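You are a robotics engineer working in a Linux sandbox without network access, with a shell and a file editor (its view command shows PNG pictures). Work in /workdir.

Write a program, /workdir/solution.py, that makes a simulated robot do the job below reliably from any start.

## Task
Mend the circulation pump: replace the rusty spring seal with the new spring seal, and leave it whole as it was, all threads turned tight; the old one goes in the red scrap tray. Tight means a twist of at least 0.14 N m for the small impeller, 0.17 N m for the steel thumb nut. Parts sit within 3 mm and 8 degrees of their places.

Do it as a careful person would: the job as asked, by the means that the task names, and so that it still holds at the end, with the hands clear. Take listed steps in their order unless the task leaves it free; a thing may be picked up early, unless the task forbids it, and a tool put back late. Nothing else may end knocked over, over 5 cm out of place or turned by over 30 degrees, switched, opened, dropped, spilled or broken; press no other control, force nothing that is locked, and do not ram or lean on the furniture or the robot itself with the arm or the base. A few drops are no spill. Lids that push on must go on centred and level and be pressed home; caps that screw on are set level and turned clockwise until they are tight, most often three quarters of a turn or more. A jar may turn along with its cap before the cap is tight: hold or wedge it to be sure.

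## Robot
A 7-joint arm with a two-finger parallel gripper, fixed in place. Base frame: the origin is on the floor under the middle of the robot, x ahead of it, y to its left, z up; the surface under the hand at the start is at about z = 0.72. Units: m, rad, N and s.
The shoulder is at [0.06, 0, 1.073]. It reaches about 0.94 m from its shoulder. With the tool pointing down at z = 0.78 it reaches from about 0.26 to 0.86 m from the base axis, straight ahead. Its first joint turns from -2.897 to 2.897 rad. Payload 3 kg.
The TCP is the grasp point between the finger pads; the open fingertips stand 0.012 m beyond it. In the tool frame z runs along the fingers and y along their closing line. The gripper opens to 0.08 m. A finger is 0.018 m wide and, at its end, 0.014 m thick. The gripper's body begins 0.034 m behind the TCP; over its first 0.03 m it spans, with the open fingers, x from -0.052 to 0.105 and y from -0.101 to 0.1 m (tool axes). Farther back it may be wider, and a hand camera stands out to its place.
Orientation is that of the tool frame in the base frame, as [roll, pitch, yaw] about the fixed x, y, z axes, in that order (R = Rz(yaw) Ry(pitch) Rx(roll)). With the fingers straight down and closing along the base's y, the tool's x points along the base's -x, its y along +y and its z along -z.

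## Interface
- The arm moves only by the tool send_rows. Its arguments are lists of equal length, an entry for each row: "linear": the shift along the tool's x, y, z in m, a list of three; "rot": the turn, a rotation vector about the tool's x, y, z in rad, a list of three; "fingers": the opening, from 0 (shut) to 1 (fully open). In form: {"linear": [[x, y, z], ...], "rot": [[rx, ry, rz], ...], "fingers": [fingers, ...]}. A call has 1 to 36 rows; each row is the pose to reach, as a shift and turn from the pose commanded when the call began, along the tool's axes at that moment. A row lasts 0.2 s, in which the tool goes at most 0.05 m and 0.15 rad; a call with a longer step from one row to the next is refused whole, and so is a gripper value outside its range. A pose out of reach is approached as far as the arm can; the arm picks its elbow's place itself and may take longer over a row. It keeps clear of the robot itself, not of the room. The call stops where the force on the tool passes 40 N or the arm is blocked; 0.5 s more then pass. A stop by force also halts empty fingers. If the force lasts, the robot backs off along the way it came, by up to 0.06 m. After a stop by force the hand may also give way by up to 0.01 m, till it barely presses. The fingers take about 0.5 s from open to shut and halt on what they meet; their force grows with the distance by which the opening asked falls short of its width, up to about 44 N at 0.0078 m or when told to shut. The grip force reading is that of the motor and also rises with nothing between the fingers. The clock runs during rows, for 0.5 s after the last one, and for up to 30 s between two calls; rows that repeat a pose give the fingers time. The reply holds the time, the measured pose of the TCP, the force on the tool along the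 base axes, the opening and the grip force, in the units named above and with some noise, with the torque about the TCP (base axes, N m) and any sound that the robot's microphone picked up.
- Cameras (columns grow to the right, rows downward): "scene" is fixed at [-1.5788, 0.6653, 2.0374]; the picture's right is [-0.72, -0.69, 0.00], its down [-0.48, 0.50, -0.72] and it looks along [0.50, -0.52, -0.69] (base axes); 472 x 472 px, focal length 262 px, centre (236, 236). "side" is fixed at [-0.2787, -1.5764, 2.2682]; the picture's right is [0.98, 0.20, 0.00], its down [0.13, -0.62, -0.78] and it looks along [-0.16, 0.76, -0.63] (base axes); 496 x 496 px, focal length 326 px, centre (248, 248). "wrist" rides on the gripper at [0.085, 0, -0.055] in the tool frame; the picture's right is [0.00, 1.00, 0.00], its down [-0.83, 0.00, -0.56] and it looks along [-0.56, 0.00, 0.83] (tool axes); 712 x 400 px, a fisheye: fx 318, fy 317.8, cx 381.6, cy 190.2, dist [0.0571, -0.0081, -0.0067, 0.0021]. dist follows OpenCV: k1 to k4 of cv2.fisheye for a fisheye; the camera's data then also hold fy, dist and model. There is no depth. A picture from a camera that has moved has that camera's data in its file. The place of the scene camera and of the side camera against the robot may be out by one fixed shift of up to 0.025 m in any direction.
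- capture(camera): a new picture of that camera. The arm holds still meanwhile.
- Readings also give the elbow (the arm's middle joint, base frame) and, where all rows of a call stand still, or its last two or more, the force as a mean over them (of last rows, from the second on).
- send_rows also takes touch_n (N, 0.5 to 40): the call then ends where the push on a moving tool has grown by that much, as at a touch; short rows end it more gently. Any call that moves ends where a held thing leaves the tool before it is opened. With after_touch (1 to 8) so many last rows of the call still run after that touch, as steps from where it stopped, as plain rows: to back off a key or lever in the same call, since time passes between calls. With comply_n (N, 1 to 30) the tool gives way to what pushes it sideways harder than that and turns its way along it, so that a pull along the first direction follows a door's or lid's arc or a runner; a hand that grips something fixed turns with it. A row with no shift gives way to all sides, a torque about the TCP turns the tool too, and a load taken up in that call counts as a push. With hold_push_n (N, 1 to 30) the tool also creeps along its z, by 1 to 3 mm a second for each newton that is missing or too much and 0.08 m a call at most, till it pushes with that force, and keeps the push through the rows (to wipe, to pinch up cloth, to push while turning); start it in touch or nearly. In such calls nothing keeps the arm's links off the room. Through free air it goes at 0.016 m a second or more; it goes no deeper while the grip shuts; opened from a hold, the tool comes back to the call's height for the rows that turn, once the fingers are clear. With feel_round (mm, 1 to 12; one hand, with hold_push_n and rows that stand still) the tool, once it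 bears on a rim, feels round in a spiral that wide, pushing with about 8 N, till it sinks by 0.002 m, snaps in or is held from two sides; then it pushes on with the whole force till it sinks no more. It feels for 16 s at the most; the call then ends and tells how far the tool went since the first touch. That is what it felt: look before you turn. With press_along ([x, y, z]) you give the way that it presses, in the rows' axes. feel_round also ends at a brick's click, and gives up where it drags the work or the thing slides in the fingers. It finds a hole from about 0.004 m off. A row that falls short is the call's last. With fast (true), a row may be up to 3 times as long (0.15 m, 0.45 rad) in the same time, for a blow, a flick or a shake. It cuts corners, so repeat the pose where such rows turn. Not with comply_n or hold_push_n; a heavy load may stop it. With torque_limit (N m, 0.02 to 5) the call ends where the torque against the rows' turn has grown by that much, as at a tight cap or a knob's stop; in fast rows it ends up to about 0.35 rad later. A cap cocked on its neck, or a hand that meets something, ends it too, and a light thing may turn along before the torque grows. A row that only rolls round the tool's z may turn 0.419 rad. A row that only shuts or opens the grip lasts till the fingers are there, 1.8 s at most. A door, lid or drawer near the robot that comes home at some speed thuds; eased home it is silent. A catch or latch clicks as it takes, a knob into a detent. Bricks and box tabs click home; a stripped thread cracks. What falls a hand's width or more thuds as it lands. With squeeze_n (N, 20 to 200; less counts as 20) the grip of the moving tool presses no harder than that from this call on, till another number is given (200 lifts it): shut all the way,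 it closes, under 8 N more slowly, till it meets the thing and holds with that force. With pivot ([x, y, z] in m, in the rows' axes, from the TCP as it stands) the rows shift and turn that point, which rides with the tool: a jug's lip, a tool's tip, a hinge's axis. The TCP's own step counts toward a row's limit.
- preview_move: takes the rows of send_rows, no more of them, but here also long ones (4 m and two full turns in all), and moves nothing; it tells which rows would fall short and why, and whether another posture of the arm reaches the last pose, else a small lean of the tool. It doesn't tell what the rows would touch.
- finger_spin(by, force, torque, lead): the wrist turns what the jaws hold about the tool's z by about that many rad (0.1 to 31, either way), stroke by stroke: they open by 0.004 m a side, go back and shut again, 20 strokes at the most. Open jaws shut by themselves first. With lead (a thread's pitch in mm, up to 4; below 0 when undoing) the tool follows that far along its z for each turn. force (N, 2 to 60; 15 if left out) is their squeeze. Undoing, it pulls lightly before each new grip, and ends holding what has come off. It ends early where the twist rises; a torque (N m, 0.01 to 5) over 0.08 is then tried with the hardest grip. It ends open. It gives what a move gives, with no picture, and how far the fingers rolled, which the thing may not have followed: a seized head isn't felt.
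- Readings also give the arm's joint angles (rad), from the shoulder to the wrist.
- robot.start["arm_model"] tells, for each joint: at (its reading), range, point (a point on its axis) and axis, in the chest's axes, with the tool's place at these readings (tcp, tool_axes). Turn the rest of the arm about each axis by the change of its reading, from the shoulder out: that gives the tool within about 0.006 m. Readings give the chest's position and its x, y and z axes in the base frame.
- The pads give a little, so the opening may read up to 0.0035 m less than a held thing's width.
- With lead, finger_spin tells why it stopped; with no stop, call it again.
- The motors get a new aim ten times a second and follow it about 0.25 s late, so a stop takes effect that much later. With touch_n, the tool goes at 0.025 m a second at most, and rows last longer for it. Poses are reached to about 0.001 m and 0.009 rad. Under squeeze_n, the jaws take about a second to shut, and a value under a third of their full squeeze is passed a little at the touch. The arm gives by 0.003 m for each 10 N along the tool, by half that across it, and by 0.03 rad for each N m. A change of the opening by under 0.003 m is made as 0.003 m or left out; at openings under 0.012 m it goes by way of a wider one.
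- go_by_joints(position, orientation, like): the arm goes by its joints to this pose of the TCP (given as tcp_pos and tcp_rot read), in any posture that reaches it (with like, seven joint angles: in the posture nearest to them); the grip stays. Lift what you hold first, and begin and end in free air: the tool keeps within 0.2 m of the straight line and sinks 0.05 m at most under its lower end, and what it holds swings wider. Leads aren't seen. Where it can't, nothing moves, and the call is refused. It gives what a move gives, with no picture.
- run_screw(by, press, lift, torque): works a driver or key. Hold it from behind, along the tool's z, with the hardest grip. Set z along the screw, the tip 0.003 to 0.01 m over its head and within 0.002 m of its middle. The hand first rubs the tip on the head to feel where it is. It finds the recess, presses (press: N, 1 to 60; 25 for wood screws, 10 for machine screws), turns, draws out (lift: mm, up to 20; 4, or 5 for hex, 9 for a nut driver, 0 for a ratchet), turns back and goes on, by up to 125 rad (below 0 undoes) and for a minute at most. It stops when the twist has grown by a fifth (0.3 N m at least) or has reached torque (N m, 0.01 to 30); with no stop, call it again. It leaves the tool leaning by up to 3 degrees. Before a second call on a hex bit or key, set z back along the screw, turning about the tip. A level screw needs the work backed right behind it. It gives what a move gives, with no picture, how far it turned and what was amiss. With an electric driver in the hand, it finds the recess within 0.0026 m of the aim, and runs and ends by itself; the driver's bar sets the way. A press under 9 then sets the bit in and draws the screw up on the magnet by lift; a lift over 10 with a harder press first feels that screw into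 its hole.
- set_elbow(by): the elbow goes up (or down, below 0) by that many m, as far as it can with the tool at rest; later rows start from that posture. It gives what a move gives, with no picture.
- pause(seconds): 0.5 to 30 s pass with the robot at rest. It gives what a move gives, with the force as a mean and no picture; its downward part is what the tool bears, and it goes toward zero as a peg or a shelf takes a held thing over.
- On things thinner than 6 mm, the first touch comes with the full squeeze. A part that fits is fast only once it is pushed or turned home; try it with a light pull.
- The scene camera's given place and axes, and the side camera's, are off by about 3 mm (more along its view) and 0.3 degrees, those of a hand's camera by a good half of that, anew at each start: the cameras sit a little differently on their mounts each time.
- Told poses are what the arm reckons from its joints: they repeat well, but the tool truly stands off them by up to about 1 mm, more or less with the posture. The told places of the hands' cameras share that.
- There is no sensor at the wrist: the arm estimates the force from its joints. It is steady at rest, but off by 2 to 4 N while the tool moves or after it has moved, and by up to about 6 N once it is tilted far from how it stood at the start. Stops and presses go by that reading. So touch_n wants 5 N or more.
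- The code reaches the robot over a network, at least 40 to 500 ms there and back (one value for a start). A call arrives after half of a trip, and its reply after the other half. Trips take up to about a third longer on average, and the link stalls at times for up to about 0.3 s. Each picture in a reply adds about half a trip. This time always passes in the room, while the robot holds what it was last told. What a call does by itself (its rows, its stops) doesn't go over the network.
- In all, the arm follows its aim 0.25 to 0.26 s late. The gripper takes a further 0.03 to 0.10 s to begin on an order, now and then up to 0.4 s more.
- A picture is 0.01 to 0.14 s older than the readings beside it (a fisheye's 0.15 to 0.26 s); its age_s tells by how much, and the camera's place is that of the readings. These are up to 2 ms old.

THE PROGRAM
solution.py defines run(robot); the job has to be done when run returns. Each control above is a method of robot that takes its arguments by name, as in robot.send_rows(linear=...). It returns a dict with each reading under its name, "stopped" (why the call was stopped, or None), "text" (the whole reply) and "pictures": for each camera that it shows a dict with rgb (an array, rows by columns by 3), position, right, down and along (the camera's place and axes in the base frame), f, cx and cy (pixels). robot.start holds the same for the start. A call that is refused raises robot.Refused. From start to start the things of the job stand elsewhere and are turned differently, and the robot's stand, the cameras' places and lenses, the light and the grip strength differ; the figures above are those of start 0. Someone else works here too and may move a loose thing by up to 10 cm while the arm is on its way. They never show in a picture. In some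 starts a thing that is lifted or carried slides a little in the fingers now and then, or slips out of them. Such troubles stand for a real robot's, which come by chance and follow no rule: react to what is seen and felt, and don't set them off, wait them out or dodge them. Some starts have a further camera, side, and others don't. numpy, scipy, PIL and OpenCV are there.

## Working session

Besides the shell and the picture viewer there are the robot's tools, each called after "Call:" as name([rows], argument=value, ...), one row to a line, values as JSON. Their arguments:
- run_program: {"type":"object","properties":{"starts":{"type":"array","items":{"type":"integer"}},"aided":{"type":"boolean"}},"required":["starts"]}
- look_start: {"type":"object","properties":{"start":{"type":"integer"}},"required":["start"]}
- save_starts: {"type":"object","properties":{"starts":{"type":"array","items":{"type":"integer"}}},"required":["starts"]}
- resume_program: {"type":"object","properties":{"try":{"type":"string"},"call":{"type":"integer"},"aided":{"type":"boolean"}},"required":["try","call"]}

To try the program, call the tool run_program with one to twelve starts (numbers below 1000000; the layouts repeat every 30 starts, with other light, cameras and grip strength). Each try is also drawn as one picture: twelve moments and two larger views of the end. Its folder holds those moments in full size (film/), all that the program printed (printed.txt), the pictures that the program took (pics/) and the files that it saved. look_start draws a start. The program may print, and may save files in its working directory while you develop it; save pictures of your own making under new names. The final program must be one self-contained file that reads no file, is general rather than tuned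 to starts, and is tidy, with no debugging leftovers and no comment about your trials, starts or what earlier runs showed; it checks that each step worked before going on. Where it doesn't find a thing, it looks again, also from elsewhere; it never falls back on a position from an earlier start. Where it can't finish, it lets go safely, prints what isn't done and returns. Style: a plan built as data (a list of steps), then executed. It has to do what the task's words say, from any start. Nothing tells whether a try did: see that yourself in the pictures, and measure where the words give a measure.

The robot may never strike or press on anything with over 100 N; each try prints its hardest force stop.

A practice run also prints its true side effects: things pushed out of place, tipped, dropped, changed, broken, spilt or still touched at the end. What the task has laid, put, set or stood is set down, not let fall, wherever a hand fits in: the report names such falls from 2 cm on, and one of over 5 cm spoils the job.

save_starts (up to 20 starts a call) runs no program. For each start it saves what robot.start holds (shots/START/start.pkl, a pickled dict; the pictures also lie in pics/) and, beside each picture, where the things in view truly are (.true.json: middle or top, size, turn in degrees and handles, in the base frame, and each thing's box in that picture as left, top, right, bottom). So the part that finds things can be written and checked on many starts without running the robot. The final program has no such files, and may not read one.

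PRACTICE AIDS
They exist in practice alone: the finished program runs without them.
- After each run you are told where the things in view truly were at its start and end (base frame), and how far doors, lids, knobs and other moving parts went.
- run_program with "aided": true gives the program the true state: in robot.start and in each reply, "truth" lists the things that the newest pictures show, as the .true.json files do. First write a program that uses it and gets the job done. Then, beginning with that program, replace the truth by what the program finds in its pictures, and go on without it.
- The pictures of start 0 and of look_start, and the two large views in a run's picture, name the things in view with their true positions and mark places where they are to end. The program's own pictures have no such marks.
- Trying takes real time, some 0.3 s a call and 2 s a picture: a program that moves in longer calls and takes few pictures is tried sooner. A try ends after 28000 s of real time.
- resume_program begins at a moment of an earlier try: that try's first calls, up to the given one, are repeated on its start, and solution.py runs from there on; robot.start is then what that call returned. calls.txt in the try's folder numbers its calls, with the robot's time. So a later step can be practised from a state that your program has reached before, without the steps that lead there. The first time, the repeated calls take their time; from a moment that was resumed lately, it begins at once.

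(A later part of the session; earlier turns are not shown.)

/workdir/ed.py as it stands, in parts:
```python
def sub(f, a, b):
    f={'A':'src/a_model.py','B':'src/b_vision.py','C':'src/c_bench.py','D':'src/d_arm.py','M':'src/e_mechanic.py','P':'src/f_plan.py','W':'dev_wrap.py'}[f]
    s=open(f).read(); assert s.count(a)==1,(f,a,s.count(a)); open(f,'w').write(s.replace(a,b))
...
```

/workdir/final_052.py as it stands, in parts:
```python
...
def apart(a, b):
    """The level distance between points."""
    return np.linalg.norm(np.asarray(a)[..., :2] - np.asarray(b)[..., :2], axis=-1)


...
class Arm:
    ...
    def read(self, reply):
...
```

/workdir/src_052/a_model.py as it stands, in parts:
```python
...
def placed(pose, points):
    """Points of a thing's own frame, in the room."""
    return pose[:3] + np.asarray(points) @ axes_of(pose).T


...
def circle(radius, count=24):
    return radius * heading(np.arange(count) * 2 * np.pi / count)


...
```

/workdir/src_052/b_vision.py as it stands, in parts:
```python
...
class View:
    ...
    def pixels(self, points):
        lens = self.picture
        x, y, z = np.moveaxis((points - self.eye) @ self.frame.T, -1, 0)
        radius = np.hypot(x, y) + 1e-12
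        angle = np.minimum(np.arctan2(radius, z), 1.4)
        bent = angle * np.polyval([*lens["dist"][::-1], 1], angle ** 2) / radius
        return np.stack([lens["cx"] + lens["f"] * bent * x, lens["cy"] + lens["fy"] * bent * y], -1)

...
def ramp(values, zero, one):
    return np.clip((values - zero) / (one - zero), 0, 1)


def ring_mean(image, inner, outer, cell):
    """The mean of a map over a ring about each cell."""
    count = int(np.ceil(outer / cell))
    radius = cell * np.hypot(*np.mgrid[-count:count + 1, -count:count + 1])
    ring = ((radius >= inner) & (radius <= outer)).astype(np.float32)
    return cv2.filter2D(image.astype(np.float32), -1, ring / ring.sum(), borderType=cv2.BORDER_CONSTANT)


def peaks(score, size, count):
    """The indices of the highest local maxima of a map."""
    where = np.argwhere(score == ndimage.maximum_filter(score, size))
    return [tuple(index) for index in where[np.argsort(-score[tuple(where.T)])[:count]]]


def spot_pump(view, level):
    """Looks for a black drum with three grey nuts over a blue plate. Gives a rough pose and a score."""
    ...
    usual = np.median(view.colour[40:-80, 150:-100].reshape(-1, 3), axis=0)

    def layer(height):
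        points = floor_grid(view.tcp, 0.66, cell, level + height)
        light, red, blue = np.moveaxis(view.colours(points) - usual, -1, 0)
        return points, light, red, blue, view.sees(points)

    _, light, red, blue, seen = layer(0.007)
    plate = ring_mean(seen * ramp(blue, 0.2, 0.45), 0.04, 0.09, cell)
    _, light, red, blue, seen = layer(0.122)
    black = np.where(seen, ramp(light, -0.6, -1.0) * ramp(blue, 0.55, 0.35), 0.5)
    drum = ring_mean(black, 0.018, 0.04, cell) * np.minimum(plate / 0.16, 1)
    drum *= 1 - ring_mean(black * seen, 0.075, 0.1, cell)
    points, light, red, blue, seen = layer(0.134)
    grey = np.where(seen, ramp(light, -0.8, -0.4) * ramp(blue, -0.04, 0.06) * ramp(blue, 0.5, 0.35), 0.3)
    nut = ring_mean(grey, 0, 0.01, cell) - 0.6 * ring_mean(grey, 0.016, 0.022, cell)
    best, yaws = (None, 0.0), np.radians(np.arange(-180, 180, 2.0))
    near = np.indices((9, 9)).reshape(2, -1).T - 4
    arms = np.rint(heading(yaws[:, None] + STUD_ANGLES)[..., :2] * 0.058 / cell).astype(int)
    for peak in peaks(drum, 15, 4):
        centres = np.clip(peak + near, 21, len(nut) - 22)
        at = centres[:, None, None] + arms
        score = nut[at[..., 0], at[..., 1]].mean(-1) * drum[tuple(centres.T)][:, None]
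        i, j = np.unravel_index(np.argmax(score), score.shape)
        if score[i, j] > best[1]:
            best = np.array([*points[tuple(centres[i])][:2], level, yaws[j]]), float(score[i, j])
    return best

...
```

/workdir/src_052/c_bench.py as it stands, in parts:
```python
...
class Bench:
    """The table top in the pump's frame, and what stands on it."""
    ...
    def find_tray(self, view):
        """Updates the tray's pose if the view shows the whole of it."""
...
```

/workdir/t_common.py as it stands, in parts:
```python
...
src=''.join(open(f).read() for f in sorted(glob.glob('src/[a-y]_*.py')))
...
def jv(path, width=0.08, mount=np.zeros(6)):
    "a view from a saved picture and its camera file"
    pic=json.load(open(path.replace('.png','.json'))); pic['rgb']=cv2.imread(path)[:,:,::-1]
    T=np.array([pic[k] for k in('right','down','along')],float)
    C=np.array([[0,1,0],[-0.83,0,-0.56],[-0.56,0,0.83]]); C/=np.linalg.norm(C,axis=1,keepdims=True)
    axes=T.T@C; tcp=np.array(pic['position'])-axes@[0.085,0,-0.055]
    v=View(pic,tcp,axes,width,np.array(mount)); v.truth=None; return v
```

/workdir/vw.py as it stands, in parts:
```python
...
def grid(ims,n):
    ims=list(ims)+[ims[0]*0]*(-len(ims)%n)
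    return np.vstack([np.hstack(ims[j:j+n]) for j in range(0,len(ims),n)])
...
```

```bash
cd /workdir; python3 - <<'EOF'
def sub(path, old, new):
    s = open(path).read(); assert s.count(old) == 1, (path, old, s.count(old)); open(path, "w").write(s.replace(old, new))
sub("src/b_vision.py", "for peak in peaks(drum, 15, 4):", "for peak in peaks(drum, 9, 40):")
sub("src/b_vision.py", "plate = ring_mean(seen * ramp(blue, 0.2, 0.45), 0.04, 0.09, cell)", "plate = ring_mean(seen * ramp(blue, 0.15, 0.35), 0.04, 0.09, cell)")
EOF
cat > t46.py <<'EOF'
from t_common import *
import sys,re,t_common
old={}; exec(compile(open('final_052.py').read(),'old','exec'),old)
out=[]
fs=[f for f in sorted(glob.glob('runs/052_start150/pics/*_wrist.png'))[1:34]]
print('150:',[(f[-13:-10],round(old['spot_pump'](jv(f),0.72)[1],2),round((q:=spot_pump(jv(f),0.72))[1],2),int(1000*apart(q[0],[0.5555,0.244])) if q[0] is not None else None) for f in fs],flush=True)
res=[]
for r in sorted(glob.glob('runs/052_start14*')+glob.glob('runs/03[2-6]_start*')+glob.glob('runs/05[01]_start*')):
    fs=sorted(glob.glob(r+'/pics/*_wrist.png'))[1:3]; row=[]
    for f in fs:
        v=jv(f); t=time.process_time(); a=spot_pump(v,0.72); t=time.process_time()-t; b=old['spot_pump'](v,0.72); row+=[b[1],a[1],1000*apart(a[0],b[0]) if a[0] is not None and b[0] is not None else -1]
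    res.append(row+[t])
res=np.array(res); np.set_printoptions(precision=2,suppress=True,linewidth=200)
print(len(res)); print(np.percentile(res,[0,5,25,50,95,100],axis=0)); print(res[(res[:,2]>7)|(res[:,5]>7)|(res[:,4]<0.45)])
EOF
python3 t46.py
```

```text
150: [('001', 0.66, 0.66, 7), ('003', 0.07, 0.7, 1), ('006', 0.67, 0.67, 3), ('008', 0.06, 0.71, 1), ('011', 0.19, 0.2, 1087), ('013', 0.07, 0.08, 501), ('016', 0.08, 0.08, 739), ('018', 0.19, 0.19, 808), ('021', 0.76, 0.76, 4), ('023', 0.06, 0.49, 0), ('026', 0.52, 0.52, 7), ('028', 0.07, 0.53, 1), ('029', 0.06, 0.52, 1), ('032', 0.59, 0.74, 3), ('034', 0.06, 0.51, 1), ('037', 0.71, 0.71, 3), ('039', 0.07, 0.49, 1), ('042', 0.16, 0.13, 618), ('044', 0.06, 0.06, 882), ('047', 0.8, 0.8, 3), ('049', 0.06, 0.51, 1), ('052', 0.48, 0.48, 3), ('054', 0.06, 0.52, 2), ('057', 0.0, 0.0, 1095), ('058', 0.0, 0.0, 1102), ('060', 0.0, 0.0, 1102), ('063', 0.5, 0.5, 7), ('065', 0.06, 0.53, 2), ('068', 0.6, 0.75, 3), ('070', 0.07, 0.51, 1), ('073', 0.2, 0.27, 89), ('075', 0.43, 0.46, 2), ('078', 0.71, 0.71, 6)]
62
[[  0.     0.01   0.     0.42   0.5    0.     0.49]
 [  0.31   0.32   0.     0.44   0.68   0.     0.52]
 [  0.44   0.43   0.     0.5    0.76   0.     0.53]
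 [  0.57   0.54   0.     0.54   0.8    0.     0.55]
 [  0.78   0.78  70.32   0.64   0.86   2.85   0.56]
 [  0.83   0.83 115.41   0.68   0.9    4.24   0.58]]
[[  0.41   0.43  84.96   0.64   0.69   0.     0.49]
 [  0.64   0.55  10.82   0.5    0.73   3.     0.52]
 [  0.59   0.41  55.15   0.55   0.87   0.     0.52]
 [  0.69   0.37  45.     0.5    0.79   0.     0.55]
 [  0.32   0.45  31.32   0.6    0.77   0.     0.54]
 [  0.54   0.42  55.15   0.59   0.82   0.     0.56]
 [  0.     0.01  71.12   0.5    0.5    0.     0.56]
 [  0.43   0.44  83.41   0.54   0.8    0.     0.55]
 [  0.32   0.32 115.41   0.57   0.81   0.     0.56]
 [  0.65   0.37  22.85   0.55   0.77   0.     0.54]]
```

```bash
cd /workdir; cat > t47.py <<'EOF'
from t_common import *
import t_common
V={}
for name,(pk,rp) in dict(old=("15, 4","0.2, 0.45"),new=("9, 40","0.15, 0.35"),pk=("9, 40","0.2, 0.45"),pk15=("15, 16","0.2, 0.45"),b=("15, 16","0.15, 0.35")).items():
    d={}; exec(compile(t_common.src.replace("peaks(drum, 9, 40)",f"peaks(drum, {pk})").replace("ramp(blue, 0.15, 0.35), 0.04",f"ramp(blue, {rp}), 0.04"),name,'exec'),d); V[name]=d['spot_pump']
res={k:[] for k in V}
for r in sorted(glob.glob('runs/052_start1*')+glob.glob('runs/03[2-6]_start*')+glob.glob('runs/05[01]_start*')):
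    f0,f1=sorted(glob.glob(r+'/pics/*_wrist.png'))[1:3]; v0,v1=jv(f0),jv(f1); true=V['new'](v1,0.72)[0]
    for k,f in V.items():
        a,b=f(v0,0.72),f(v1,0.72); res[k].append([a[1],1000*apart(a[0],true) if a[0] is not None else 999,b[1],1000*apart(b[0],true)])
np.set_printoptions(precision=2,suppress=True,linewidth=200)
for k,r in res.items():
    r=np.array(r); print(k,'first view off by >12:',np.sort(r[r[:,1]>12,1]).round(),'second view score',np.percentile(r[:,2],[0,2,10,50]),'off',r[:,3].max().round())
EOF
python3 t47.py
```

```text
old first view off by >12: [ 36.  49.  91. 110. 116.] second view score [0.07 0.43 0.47 0.53] off 639.0
new first view off by >12: [ 12.  18.  26.  26.  47.  54.  57.  82.  87.  91. 110. 114. 116. 118.] second view score [0.5  0.66 0.71 0.8 ] off 0.0
pk first view off by >12: [ 26.  91. 110. 116.] second view score [0.07 0.43 0.47 0.53] off 642.0
pk15 first view off by >12: [ 36.  49.  91. 110. 116.] second view score [0.07 0.43 0.47 0.53] off 639.0
b first view off by >12: [ 12.  18.  26.  36.  44.  47.  54.  55.  57.  57.  82.  87.  91. 110. 114. 116. 118.] second view score [0.45 0.48 0.71 0.8 ] off 53.0
```

```bash
cd /workdir; python3 - <<'EOF'
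s=open('t47.py').read()
s=s.replace('''dict(old=("15, 4","0.2, 0.45"),new=("9, 40","0.15, 0.35"),pk=("9, 40","0.2, 0.45"),pk15=("15, 16","0.2, 0.45"),b=("15, 16","0.15, 0.35"))''','''dict(oldramp=("15, 12","0.2, 0.45"),newramp=("15, 12","0.15, 0.35"),mid=("15, 12","0.17, 0.4"))''')
s=s.replace('t_common.src.replace(','t_common.src.replace("np.indices((9, 9)).reshape(2, -1).T - 4","np.indices((25, 25)).reshape(2, -1).T - 12").replace(')
open('t47.py','w').write(s)
EOF
python3 t47.py
```

```text
Traceback (most recent call last):
  File "/workdir/t47.py", line 8, in <module>
    f0,f1=sorted(glob.glob(r+'/pics/*_wrist.png'))[1:3]; v0,v1=jv(f0),jv(f1); true=V['new'](v1,0.72)[0]
                                                                                   ~^^^^^^^
KeyError: 'new'
```

```bash
cd /workdir; sed -i "s/true=V\['new'\]/true=spot_pump/" t47.py; python3 t47.py
```

```text
oldramp first view off by >12: [ 22.  62. 110. 116.] second view score [0.07 0.43 0.47 0.53] off 653.0
newramp first view off by >12: [ 22.  62.  68.  82.  87. 110. 116. 117. 118.] second view score [0.5  0.66 0.71 0.8 ] off 0.0
mid first view off by >12: [ 32.  62.  68.  82.  87. 110. 116.] second view score [0.5  0.55 0.64 0.72] off 4.0
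```

```bash
cd /workdir; cp src_052/b_vision.py src/b_vision.py; python3 - <<'EOF'
def sub(path, old, new):
    s = open(path).read(); assert s.count(old) == 1, (path, old, s.count(old)); open(path, "w").write(s.replace(old, new))
sub("src/b_vision.py", "    drum *= 1 - ring_mean(black * seen, 0.075, 0.1, cell)\n", "    drum *= (1 - ring_mean(black * seen, 0.075, 0.1, cell)) * (ring_mean(seen, 0, 0.04, cell) > 0.3)\n")
sub("src/b_vision.py", "peaks(drum, 15, 4)", "peaks(drum, 15, 12)")
sub("src/b_vision.py", "np.indices((9, 9)).reshape(2, -1).T - 4", "np.indices((17, 17)).reshape(2, -1).T - 8")
EOF
cat > t47.py <<'EOF'
from t_common import *
import t_common
V={}
for name,rp in dict(old="0.2, 0.45",mid="0.17, 0.4").items():
    d={}; exec(compile(t_common.src.replace("ramp(blue, 0.2, 0.45), 0.04",f"ramp(blue, {rp}), 0.04"),name,'exec'),d); V[name]=d['spot_pump']
res={k:[] for k in V}
for r in sorted(glob.glob('runs/052_start1*')+glob.glob('runs/03[2-6]_start*')+glob.glob('runs/05[01]_start*')):
    f0,f1=sorted(glob.glob(r+'/pics/*_wrist.png'))[1:3]; v0,v1=jv(f0),jv(f1); true=V['mid'](v1,0.72)[0]
    for k,f in V.items():
        a,b=f(v0,0.72),f(v1,0.72); res[k].append([a[1],1000*apart(a[0],true) if a[0] is not None else 999,b[1],1000*apart(b[0],true)])
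np.set_printoptions(precision=2,suppress=True,linewidth=200)
for k,r in res.items():
    r=np.array(r); print(k,'first view off by >12:',r[r[:,1]>12,:2].T,'second view score',np.percentile(r[:,2],[0,2,10,50]),'off',r[:,3].max().round())
    fs=[f for f in sorted(glob.glob('runs/052_start150/pics/*_wrist.png'))[1:34]]
    print('150:',[(round((q:=V[k](jv(f),0.72))[1],2),int(1000*apart(q[0],[0.5555,0.244])) if q[0] is not None else None) for f in fs],flush=True)
EOF
python3 t47.py
```

```text
old first view off by >12: [[  0.27   0.4    0.3    0.     0.39]
 [110.29  69.99 115.94  44.73  62.19]] second view score [0.39 0.43 0.47 0.53] off 0.0
150: [(0.66, 7), (0.39, 1), (0.67, 3), (0.4, 1), (0.15, 1138), (0.09, 1059), (0.15, 999), (0.13, 801), (0.76, 4), (0.3, 0), (0.52, 7), (0.32, 1), (0.31, 1), (0.59, 3), (0.31, 1), (0.71, 3), (0.3, 1), (0.14, 957), (0.1, 644), (0.8, 3), (0.32, 1), (0.48, 3), (0.32, 2), (0.0, None), (0.0, None), (0.0, None), (0.5, 7), (0.32, 2), (0.6, 3), (0.32, 1), (0.2, 89), (0.43, 2), (0.71, 6)]
mid first view off by >12: [[  0.43   0.27   0.53   0.45   0.36   0.48   0.     0.39   0.44   0.48]
 [ 87.01 110.29  68.05  69.99 115.94  64.54  44.73  62.19  81.89  65.26]] second view score [0.5  0.55 0.64 0.72] off 0.0
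150: [(0.66, 7), (0.54, 1), (0.67, 3), (0.56, 1), (0.15, 1157), (0.09, 1059), (0.15, 999), (0.13, 89), (0.76, 4), (0.42, 0), (0.52, 7), (0.43, 1), (0.43, 1), (0.74, 3), (0.43, 1), (0.71, 3), (0.42, 1), (0.14, 957), (0.1, 644), (0.8, 3), (0.43, 1), (0.48, 3), (0.44, 2), (0.0, None), (0.0, None), (0.0, None), (0.5, 7), (0.45, 2), (0.75, 3), (0.43, 1), (0.25, 89), (0.46, 2), (0.71, 6)]
```

```bash
cd /workdir; sed -i 's/ramp(blue, 0.2, 0.45), 0.04/ramp(blue, 0.17, 0.4), 0.04/' src/b_vision.py; sed -n 135,175p runs/052_start146/calls.txt | tr '\n' ';'; echo; ls runs/052_start146/pics/*wrist.png | sed 's/.*\///' | head -20 | tr '\n' ' '; cat probe.py | head -40; grep -A22 "take off housing" runs/046_start35/log.txt | cut -c1-200; grep -h -A14 "==== 7 take off housing" runs/0[2-4]*/log.txt | grep "touch_n': 30" | sed -E 's/.*(F\[[^]]*\]).*/\1/' | head -50 | tr '\n' ' '
```

```text
135 346.1 s send_rows;136 347.6 s send_rows;137 348.0 s capture;138 350.3 s send_rows;139 355.2 s send_rows;140 356.5 s send_rows;141 357.8 s send_rows;142 359.1 s send_rows;143 361.1 s send_rows;144 362.3 s send_rows;145 363.7 s send_rows;146 365.0 s send_rows;147 366.3 s send_rows;148 367.5 s send_rows;149 368.8 s send_rows;150 370.1 s send_rows;151 372.1 s send_rows;152 373.4 s send_rows;153 378.0 s send_rows;154 379.5 s send_rows;155 381.8 s send_rows;156 383.5 s send_rows;157 383.9 s capture;158 386.0 s send_rows;159 389.1 s send_rows;160 392.6 s send_rows;161 393.6 s send_rows;162 395.0 s send_rows;163 395.4 s capture;164 397.6 s send_rows;165 399.6 s send_rows;166 400.9 s send_rows;167 402.1 s send_rows;168 404.2 s send_rows;169 405.5 s send_rows;170 407.6 s send_rows;171 409.1 s send_rows;172 411.3 s send_rows;173 412.8 s send_rows;174 413.1 s capture;175 414.9 s send_rows;
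000_wrist.png 001_wrist.png 003_wrist.png 006_wrist.png 008_wrist.png 011_wrist.png 013_wrist.png 063_wrist.png 071_wrist.png 113_wrist.png 120_wrist.png 162_wrist.png 165_wrist.png 171_wrist.png 193_wrist.png 199_wrist.png 211_wrist.png 218_wrist.png 245_wrist.png 251_wrist.png import numpy as np
def run(robot):
    s = robot.start
    print(s["text"][:900])
    r = robot.capture(camera="wrist")
    for t in r.get("truth") or []:
        if any(k in t["name"] for k in ("impeller", "new", "nut")) and "centre" in t:
            print(t["name"], t["centre"], t.get("foot_top_z"), "tilt", t.get("tilt"), "yaw", t.get("yaw"))
 133  325.9 ==== 7 take off housing
 133  325.9 > take_off housing
 134  328.1   . 4r d[-0.0,-0.0,-97.8] rz0.00 f35  -> [577.2,388.2,893.6] w34.7 g0 F[1, 0, 2] Tz-0.09 J7 0.32
 135  329.9   . 5r d[112.0,-101.9,-0.1] rz0.37 f51  -> [625.5,244.1,893.2] w50.7 g0 F[-2, 0, 3] Tz0.13 J7 0.41
 136  331.0   . 2r d[0.0,0.1,9.8] rz-0.00 f51  -> [625.5,244.3,884.0] w50.7 g0 F[-1, 0, 2] Tz0.13 J7 0.41
 137  332.2   . 2r d[0.0,0.0,0.0] rz-0.00 f51  -> [625.5,244.3,884.0] w50.7 g0 F[-2, 0, 3] Tz0.12 J7 0.42
 138  334.1   . 6r d[-0.0,0.0,22.0] rz-0.00 f51 {'touch_n': 6.0} -> [625.8,244.5,861.4] w50.7 g0 F[0, -1, 3] Tz0.29 J7 0.42
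 139  335.8   . 1r d[0.0,0.0,0.0] rz0.00 f33  -> [625.7,244.5,861.4] w39.8 g44 F[-1, -1, 4] Tz0.17 J7 0.42
 140  340.4   . 19r d[-0.0,0.0,-72.0] rz0.00 f33 {'touch_n': 30} -> [625.6,244.9,933.5] w39.8 g44 F[0, -1, -2] Tz0.03 J7 0.41
 140  340.4 ==== 8 park housing
 140  340.4 > park housing
 140  340.4   > set_down housing
 140  340.4     > choose_hand housing
 140  340.4     < choose_hand uv [-52.0,-128.0,0.0] yaw 15 tilt 0
 141  341.6     . 2r d[-0.0,0.0,-1.4] rz0.00 f33  -> [625.5,245.0,935.0] w39.8 g44 F[-2, 0, -1] Tz0.04 J7 0.41
 142  343.8     . 7r d[52.2,-127.9,-0.0] rz-0.26 f33  -> [679.2,116.9,935.1] w39.8 g44 F[0, 0, 0] Tz0.14 J7 -0.07
 143  345.3     . 4r d[-0.2,-0.0,81.9] rz-0.00 f33  -> [679.2,117.9,853.3] w39.8 g44 F[0, 0, 1] Tz0.09 J7 -0.08
 144  345.3     picture
 144  345.3     > review 
 144  345.3     > choose_hand housing
 144  345.3     < choose_hand uv [-52.0,-128.0,0.0] yaw 15 tilt 0
 145  347.2     . 2r d[0.1,-0.1,-0.0] rz0.00 f33  -> [679.3,117.8,853.4] w39.8 g44 F[0, 0, 1] Tz0.08 J7 -0.08
 146  350.2     . 11r d[-0.0,-0.0,47.0] rz0.00 f33 {'touch_n': 6.0} -> [679.7,117.4,806.5] w39.8 g43 F[0, -2, 1] Tz0.27 J7 -0.08
F[1, -2, -2] F[1, 0, -1] F[0, 1, -4] F[-1, -1, -2] F[0, 0, -1] F[1, 1, -3] F[-2, -3, -2] F[0, 2, -2] F[0, 2, -1] F[0, -1, 0] F[0, 0, -4] F[0, 0, -5] F[0, 2, -3] F[0, -1, -1] F[1, 0, -1] F[1, 0, 0] F[-1, 1, -2] F[-1, 2, -2] F[1, -1, -1] F[1, 0, -1] F[0, -3, -3] F[0, 1, 0] F[-1, 0, -2] F[-2, -1, -3] F[0, 1, -2] F[0, 2, -5] F[-2, 0, -1] F[-1, 0, -2] F[0, -1, -3] F[0, 2, -2] F[0, -1, -3] F[-1, 0, -2] F[0, 2, 0] F[0, 0, -5] F[0, -1, -2] F[0, 0, -2] F[-1, -1, 0] F[0, -1, -2] F[-2, 0, 0] F[1, -1, -1] 
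```

```bash
cd /workdir; cat > solution.py <<'EOF'
import numpy as np
def run(robot):
    print(robot.start["text"][:700])
    r = robot.capture(camera="wrist")
    for t in r.get("truth") or []:
        if "housing" in t["name"] and "centre" in t: print(t["name"], t["centre"], t.get("foot_top_z"), t.get("tilt"), t.get("yaw"))
    r = robot.send_rows(linear=[[0,0,0]], rot=[[0,0,0]], fingers=[0.033/0.08]); print(r["text"][:700])
    r = robot.capture(camera="wrist")
EOF
```

```text
(no output)
```

Call:
resume_program(try="052_start146", call=143, aided=true)

```text
start 146: the program ran to its end; ended at 364 s after 3 calls; force stops 1, the hardest at 40 N; side effects: we housing is still touched; picture: runs/053_start146/film.png
truly, at the start (base frame, m): small pump housing middle [0.588, 0.206, 0.828], turned -45.0 degrees; steel thumb nut middle [0.631, 0.25, 0.847], turned -45.0 degrees; steel thumb nut middle [0.533, 0.219, 0.847], turned -45.0 degrees; steel thumb nut middle [0.601, 0.151, 0.847], turned -45.0 degrees; red scrap tray top [0.382, 0.474, 0.724], turned -106.0 degrees
truly, at the end (base frame, m): small pump housing middle [0.588, 0.206, 0.828], turned -45.0 degrees; steel thumb nut middle [0.448, 0.378, 0.726], turned 85.0 degrees; steel thumb nut middle [0.516, 0.361, 0.726], turned -163.0 degrees; steel thumb nut middle [0.644, 0.081, 0.726], turned 89.0 degrees; red scrap tray top [0.382, 0.474, 0.724], turned -106.0 degrees; pump leaflet middle [0.589, 0.569, 0.853], turned -42.0 degrees; red scrap tray middle [0.382, 0.474, 0.735], turned -106.0 degrees
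time_s: 361.1
tcp_pos: [0.5907, 0.2085, 0.8622]
tcp_rot: [3.138, 0.002, -2.356]
wrist_force: [0.0, 1.6, 0.8]
ft_torque: [-0.07, -0.25, 0.07]
width: 0.0511
grip_force: 0.1
joint angles: [0.016, 0.405, 0.354, 2.143, -0.229, 0.628, -0.257]
elbow: [0.2551, 0.032, 1.3328]
joints allow a turn about the tool's z of: [3.142, -3.84]
chest position: [-0.0, -0.0001, 1.073]
chest axes: [[1.0, 0.0, 0.0], [0.0, 1.0, 0.0], [0.0, 0.0, 1.0]]
small pump housing [0.588, 0.206, 0.828] [0.788, 0.868] 0 -45.0
time_s: 362.8
tcp_pos: [0.5908, 0.2084, 0.8627]
tcp_rot: [3.136, 0.002, -2.355]
wrist_force: [0.6, 0.8, 0.5]
mean force: [-0.91, 1.79, 2.56]
ft_torque: [0.0, -0.3, 0.09]
width: 0.04
grip_force: 21.8
joint angles: [0.014, 0.405, 0.356, 2.143, -0.225, 0.63, -0.26]
elbow: [0.255, 0.031, 1.3329]
joints allow a turn about the tool's z of: [3.142, -3.84]
chest position: [-0.0, -0.0001, 1.073]
chest axes: [[1.0, 0.0, 0.0001], [0.0, 1.0, 0.0], [-0.0001, 0.0, 1.0]]
stops so far: 1, the hardest at 40 N
stopped in row 1: the force on the tool passed its limit at 40 N (the readings are from after the stop); the commanded pose is now the measured one
```

```bash
cd /workdir; cp final_052.py solution.py; python3 - <<'EOF'
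import cv2, vw, numpy as np, glob
fs=sorted(glob.glob('runs/052_start147/pics/*_wrist.png')); print(len(fs), [f[-13:-10] for f in fs])
ims=[]
for f in fs[10:][::2][:42]:
    im=cv2.imread(f)[::-1,::-1].copy(); cv2.putText(im,f[-13:-10],(10,50),0,2,(255,0,255),4); ims.append(cv2.resize(im,None,fx=.42,fy=.42))
cv2.imwrite('v/a.png',vw.grid(ims,6))
EOF
```

```text
88 ['000', '001', '003', '006', '008', '011', '013', '064', '072', '113', '120', '161', '164', '166', '169', '171', '174', '176', '187', '194', '207', '214', '242', '248', '261', '268', '270', '273', '278', '282', '288', '301', '307', '312', '358', '363', '367', '371', '386', '391', '394', '411', '416', '420', '424', '429', '433', '437', '440', '444', '450', '453', '457', '461', '469', '475', '477', '484', '490', '492', '501', '504', '510', '514', '549', '553', '559', '563', '598', '606', '613', '618', '627', '633', '638', '647', '653', '655', '661', '667', '669', '675', '681', '685', '690', '693', '777', '779']
```

View /workdir/v/a.png

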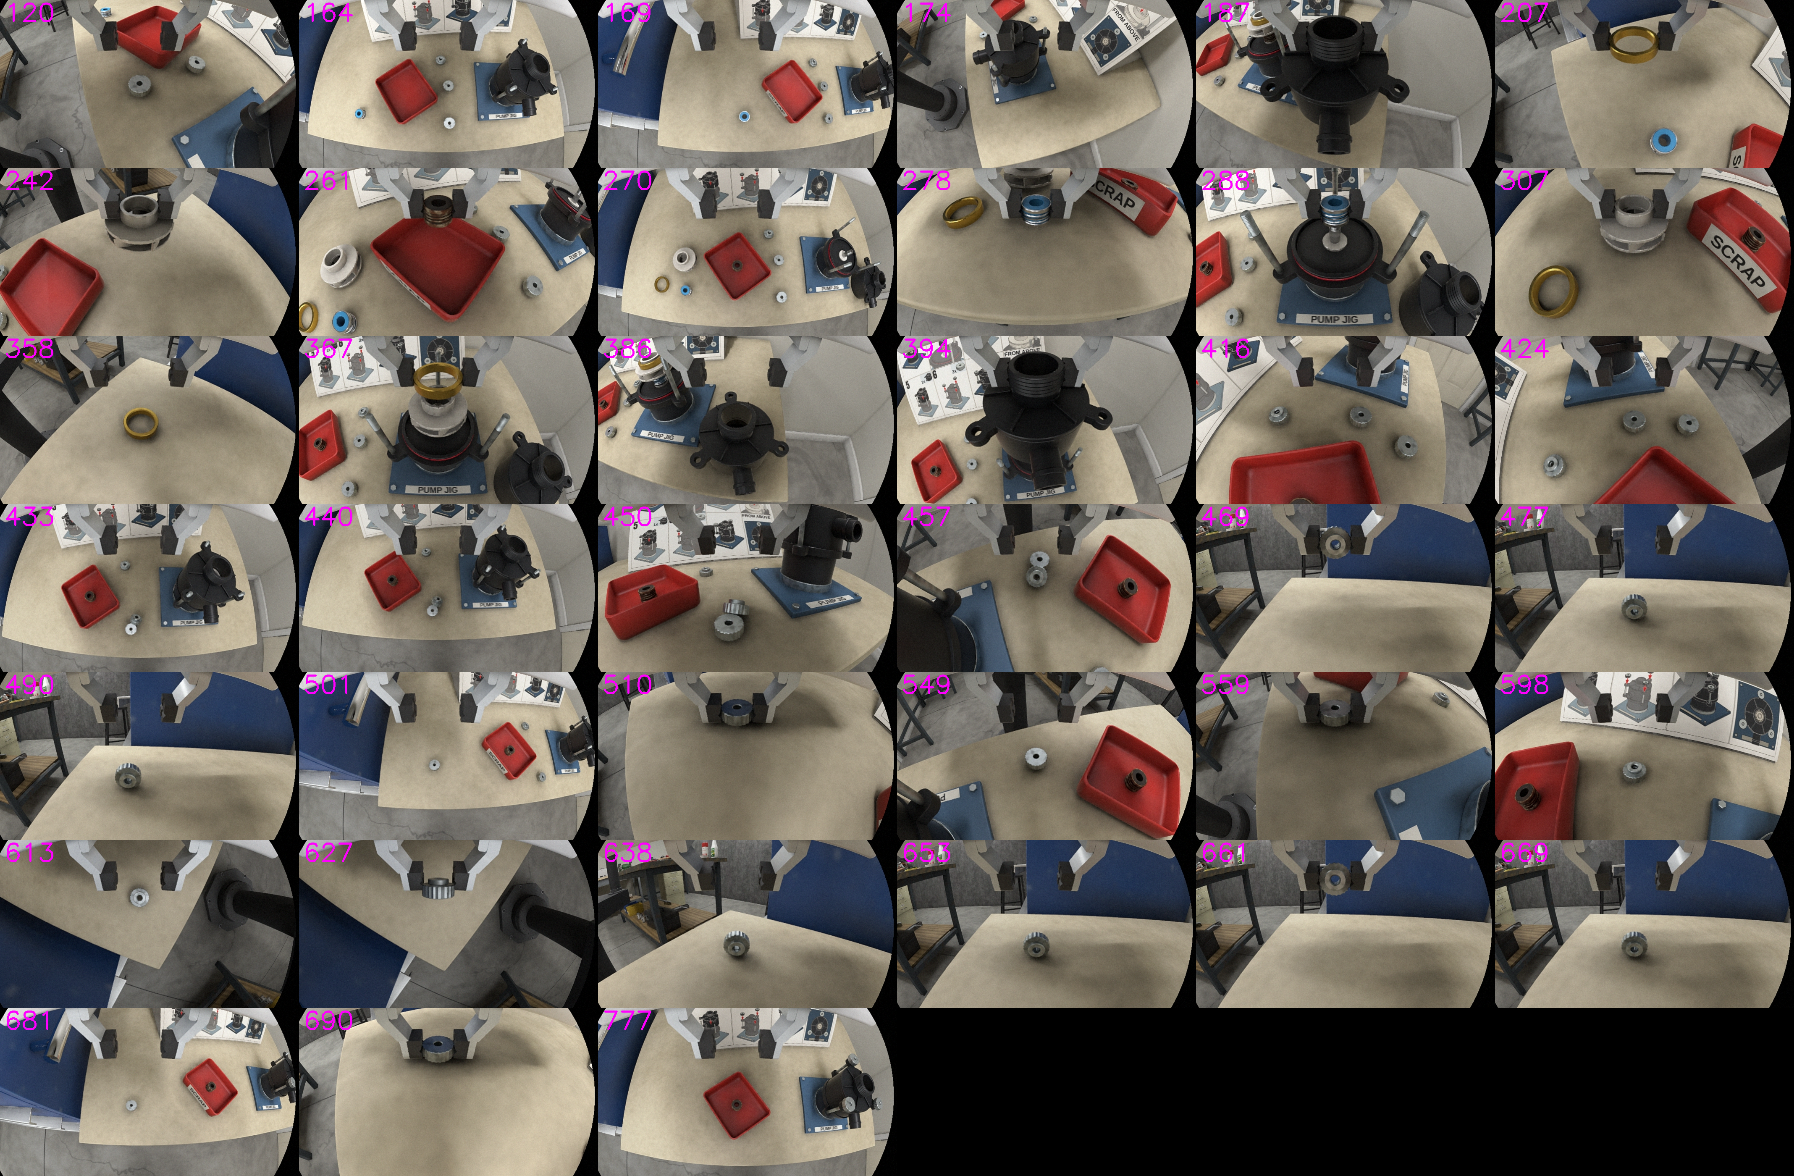

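```bash
cd /workdir; cat > t48.py <<'EOF'
from t_common import *
fs=sorted(glob.glob('runs/052_start147/pics/*_wrist.png'))
vs=[jv(f) for f in fs[2:7]]; vs=[vs[1],vs[0]]+vs[2:]
pump=np.array([0.6612,0.3503,0.72,np.pi/4]); b=Bench(pump,vs)
for f in fs[2:]:
    v=jv(f,0.035)
    ok=b.find_tray(v)
    if 400<int(f[-13:-10])<520 or ok: print(f[-13:-10], (np.round(b.tray[:2]*1000), round(np.degrees(b.tray[3])%180)) if ok else '-', 'tcp',np.round(v.tcp*1000),'tilt',round(np.degrees(np.arctan2(-v.axes[2,0],-v.axes[2,2]))),'yaw',round(np.degrees(np.arctan2(-v.axes[0,1],v.axes[1,1]))))
EOF
python3 t48.py
```

```text
003 (array([505., 498.]), 68) tcp [ 625.  270. 1069.] tilt -17 yaw 30
006 (array([505., 497.]), 68) tcp [ 493.  405. 1100.] tilt -17 yaw 46
008 (array([506., 500.]), 68) tcp [664. 350. 930.] tilt 0 yaw 136
011 (array([505., 498.]), 68) tcp [664. 351. 930.] tilt 0 yaw 46
161 (array([494., 509.]), 80) tcp [596. 439. 940.] tilt -17 yaw 45
164 (array([495., 509.]), 81) tcp [535. 449. 941.] tilt -17 yaw 45
166 (array([496., 509.]), 80) tcp [714. 244. 941.] tilt -17 yaw 45
169 (array([495., 509.]), 80) tcp [393. 590. 940.] tilt -17 yaw 45
176 (array([494., 508.]), 80) tcp [605. 294. 940.] tilt -17 yaw 45
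187 (array([495., 508.]), 81) tcp [707. 215. 855.] tilt 0 yaw 60
194 (array([496., 508.]), 80) tcp [709. 215. 855.] tilt 0 yaw 60
242 (array([492., 508.]), 80) tcp [418. 604. 814.] tilt 0 yaw -162
248 (array([491., 508.]), 80) tcp [418. 604. 814.] tilt 0 yaw -162
261 (array([494., 509.]), 80) tcp [493. 509. 801.] tilt 0 yaw 30
268 (array([495., 509.]), 80) tcp [494. 509. 801.] tilt 0 yaw 30
270 (array([494., 509.]), 80) tcp [494. 509. 940.] tilt -17 yaw 45
301 (array([494., 509.]), 80) tcp [418. 605. 813.] tilt 0 yaw 45
312 (array([493., 510.]), 80) tcp [661. 350. 864.] tilt 0 yaw -137
367 (array([497., 509.]), 79) tcp [662. 350. 865.] tilt 0 yaw 45
394 (array([494., 510.]), 80) tcp [662. 351. 939.] tilt 0 yaw 37
411 - tcp [571. 452. 796.] tilt 0 yaw -21
416 - tcp [571. 452. 796.] tilt 0 yaw -21
420 - tcp [567. 421. 795.] tilt 0 yaw -51
424 - tcp [567. 422. 796.] tilt 0 yaw -57
429 - tcp [566. 422. 736.] tilt 0 yaw -57
433 (array([496., 510.]), 80) tcp [567. 421. 941.] tilt -17 yaw 45
437 (array([495., 510.]), 80) tcp [535. 398. 796.] tilt 14 yaw 27
440 (array([495., 509.]), 80) tcp [534. 398. 940.] tilt -17 yaw 45
444 (array([492., 509.]), 81) tcp [534. 398. 796.] tilt -14 yaw -147
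450 (array([495., 512.]), 80) tcp [531. 396. 797.] tilt 28 yaw 33
453 (array([495., 509.]), 80) tcp [531. 397. 941.] tilt -17 yaw 45
457 (array([492., 509.]), 81) tcp [534. 398. 796.] tilt -14 yaw -153
461 (array([492., 510.]), 80) tcp [534. 398. 798.] tilt -30 yaw -147
469 - tcp [315. 621. 797.] tilt 28 yaw 138
475 - tcp [315. 621. 797.] tilt 28 yaw 138
477 - tcp [316. 623. 797.] tilt 28 yaw 138
484 - tcp [316. 621. 797.] tilt 28 yaw 138
490 - tcp [316. 621. 797.] tilt 28 yaw 138
492 - tcp [310. 613. 797.] tilt 28 yaw 138
501 (array([495., 509.]), 80) tcp [334. 603. 941.] tilt -17 yaw 45
504 - tcp [336. 616. 796.] tilt 0 yaw 105
510 - tcp [336. 616. 735.] tilt 0 yaw 105
514 (array([493., 510.]), 80) tcp [605. 360. 879.] tilt 0 yaw -126
549 (array([492., 510.]), 81) tcp [511. 391. 796.] tilt 0 yaw -156
681 (array([495., 509.]), 80) tcp [334. 603. 941.] tilt -17 yaw 45
693 (array([493., 511.]), 80) tcp [702. 390. 879.] tilt 0 yaw -127
777 (array([494., 509.]), 80) tcp [494. 509. 941.] tilt -17 yaw 46
779 (array([495., 509.]), 80) tcp [663. 350. 970.] tilt -17 yaw 45
```

```bash
cd /workdir; cat > t49.py <<'EOF'
from t_common import *
ims=[]
for n in ('013','064','072','113','120','161'):
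    v=jv(f'runs/052_start147/pics/{n}_wrist.png',0.035); im=np.ascontiguousarray(v.picture['rgb'][:,:,::-1]).copy()
    for pose,col in (([0.503,0.499,0.72,np.radians(68)],(0,255,0)),([0.493,0.510,0.72,np.radians(80)],(255,0,0))):
        t=np.linspace(-1,1,25); pts=np.vstack([np.c_[t*0.06,t*0+s*0.05,t*0+0.03] for s in(-1,1)]+[np.c_[t*0+s*0.06,t*0.05,t*0+0.03] for s in(-1,1)])
        for a,b in v.pixels(placed(np.array(pose),pts)): cv2.circle(im,(int(a),int(b)),2,col,-1)
    im=im[::-1,::-1].copy(); cv2.putText(im,n+str(np.round(v.tcp*1000)),(10,390),0,.8,(255,0,255),2); ims.append(im)
cv2.imwrite('v/a.png',vw.grid(ims,2))
EOF
python3 t49.py
```

```text
(no output)
```

View /workdir/v/a.png

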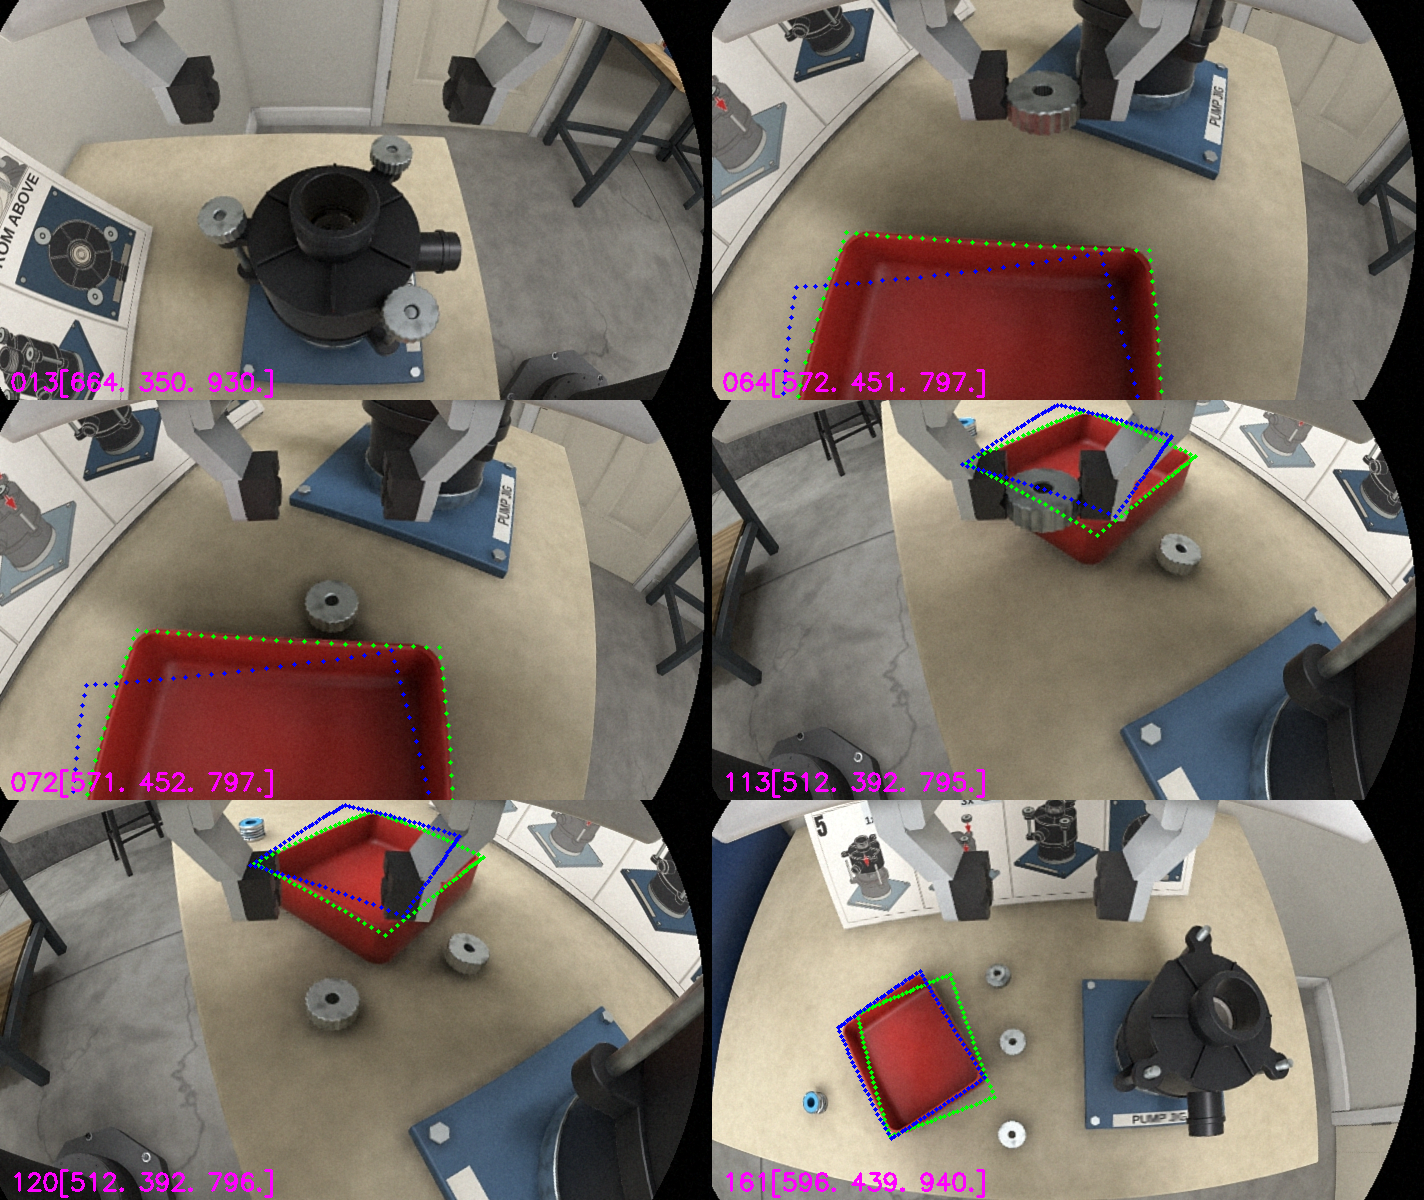

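```bash
cd /workdir; for f in $(grep -l "DROP " runs/*/log.txt); do grep -E "DROP (impeller|housing|wear)" -A400 $f | grep -E "DROP (impeller|housing|wear)|< search|!! search" | grep -A1 -E "DROP (impeller|housing|wear)" | grep -v "^--" | sed "s|^|$(echo $f | cut -d/ -f2) |" | cut -c1-170; done; grep -h "left the fingers" runs/0[2-5]*/printed.txt | cut -d: -f1 | sort | uniq -c
```

```text
024_start60  132  289.0   DROP housing at [10.8,-34.8,142.0]
024_start60  145  306.1   DROP wear ring at [32.1,184.1,107.3]
024_start60  171  357.4   DROP impeller at [12.9,-56.0,138.4]
024_start61  124  313.2   DROP housing at [27.8,68.0,149.7]
024_start61  138  334.3   DROP wear ring at [-52.1,136.0,90.8]
024_start61  190  438.8   < search [-0.2,174.1,0.0] est-true [-0.3,-0.3,0.3] tilt 0 yaw 40.0
024_start65  127  297.7   DROP housing at [-52.1,-127.7,149.7]
024_start65  138  312.6   DROP wear ring at [20.0,34.0,152.3]
024_start65  162  363.9   DROP impeller at [-0.2,-0.0,138.4]
024_start67  125  306.5   DROP housing at [12.5,90.3,149.7]
024_start67  136  322.2   DROP wear ring at [-17.6,89.3,144.4]
024_start67  162  380.4   DROP impeller at [-7.6,40.1,138.4]
024_start67  188  424.6   DROP housing at [59.5,236.1,86.0]
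024_start69  127  289.5   DROP housing at [-17.7,-42.6,142.0]
024_start70  126  311.1   DROP housing at [33.8,-64.0,149.9]
024_start70  139  331.1   DROP wear ring at [-20.8,88.0,152.7]
024_start70  163  385.3   DROP impeller at [0.0,0.1,146.4]
031_start48  316  617.2     DROP wear ring at [-3.5,208.5,72.2]
031_start48  321  626.3   < search [-4.5,208.2,0.0][0.] est-true [-0.5,-0.4,0.1] tilt 0 yaw -30.0
031_start53  158  380.1     DROP wear ring at [43.9,-127.9,107.1]
031_start53  163  387.2   < search [43.3,-128.2,0.0][0.] est-true [-0.1,-0.5,0.7] tilt 0 yaw 30.0
031_start55  155  394.4     DROP wear ring at [-6.8,47.0,144.1]
031_start55  159  399.0   < search [103.8,119.9,0.0][0.] est-true [-0.3,-0.4,0.5] tilt 180 yaw -51.0
031_start57  161  408.0     DROP wear ring at [-14.4,145.6,142.0]
031_start57  177  442.6   < search [-4.6,128.3,0.0][0.] est-true [0.2,-0.4,1.3] tilt 155 yaw 175.0
      4     raise Slipped("the part has left the fingers")
      4 <run_path>.Slipped
      5 again left nut
      1 again new seal
      1 dump left nut
      6 left nut could not tip
      3 new seal could not tip
      6 park left nut
      1 park new seal
      6 park rear nut
      5 park right nut
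      4 park wear ring
      2 put on housing
      1 put on impeller
      6 put on left nut
      6 put on new seal
      3 put on rear nut
      5 put on right nut
      4 put on wear ring
      2 scrap rusty seal
      2 take off housing
```

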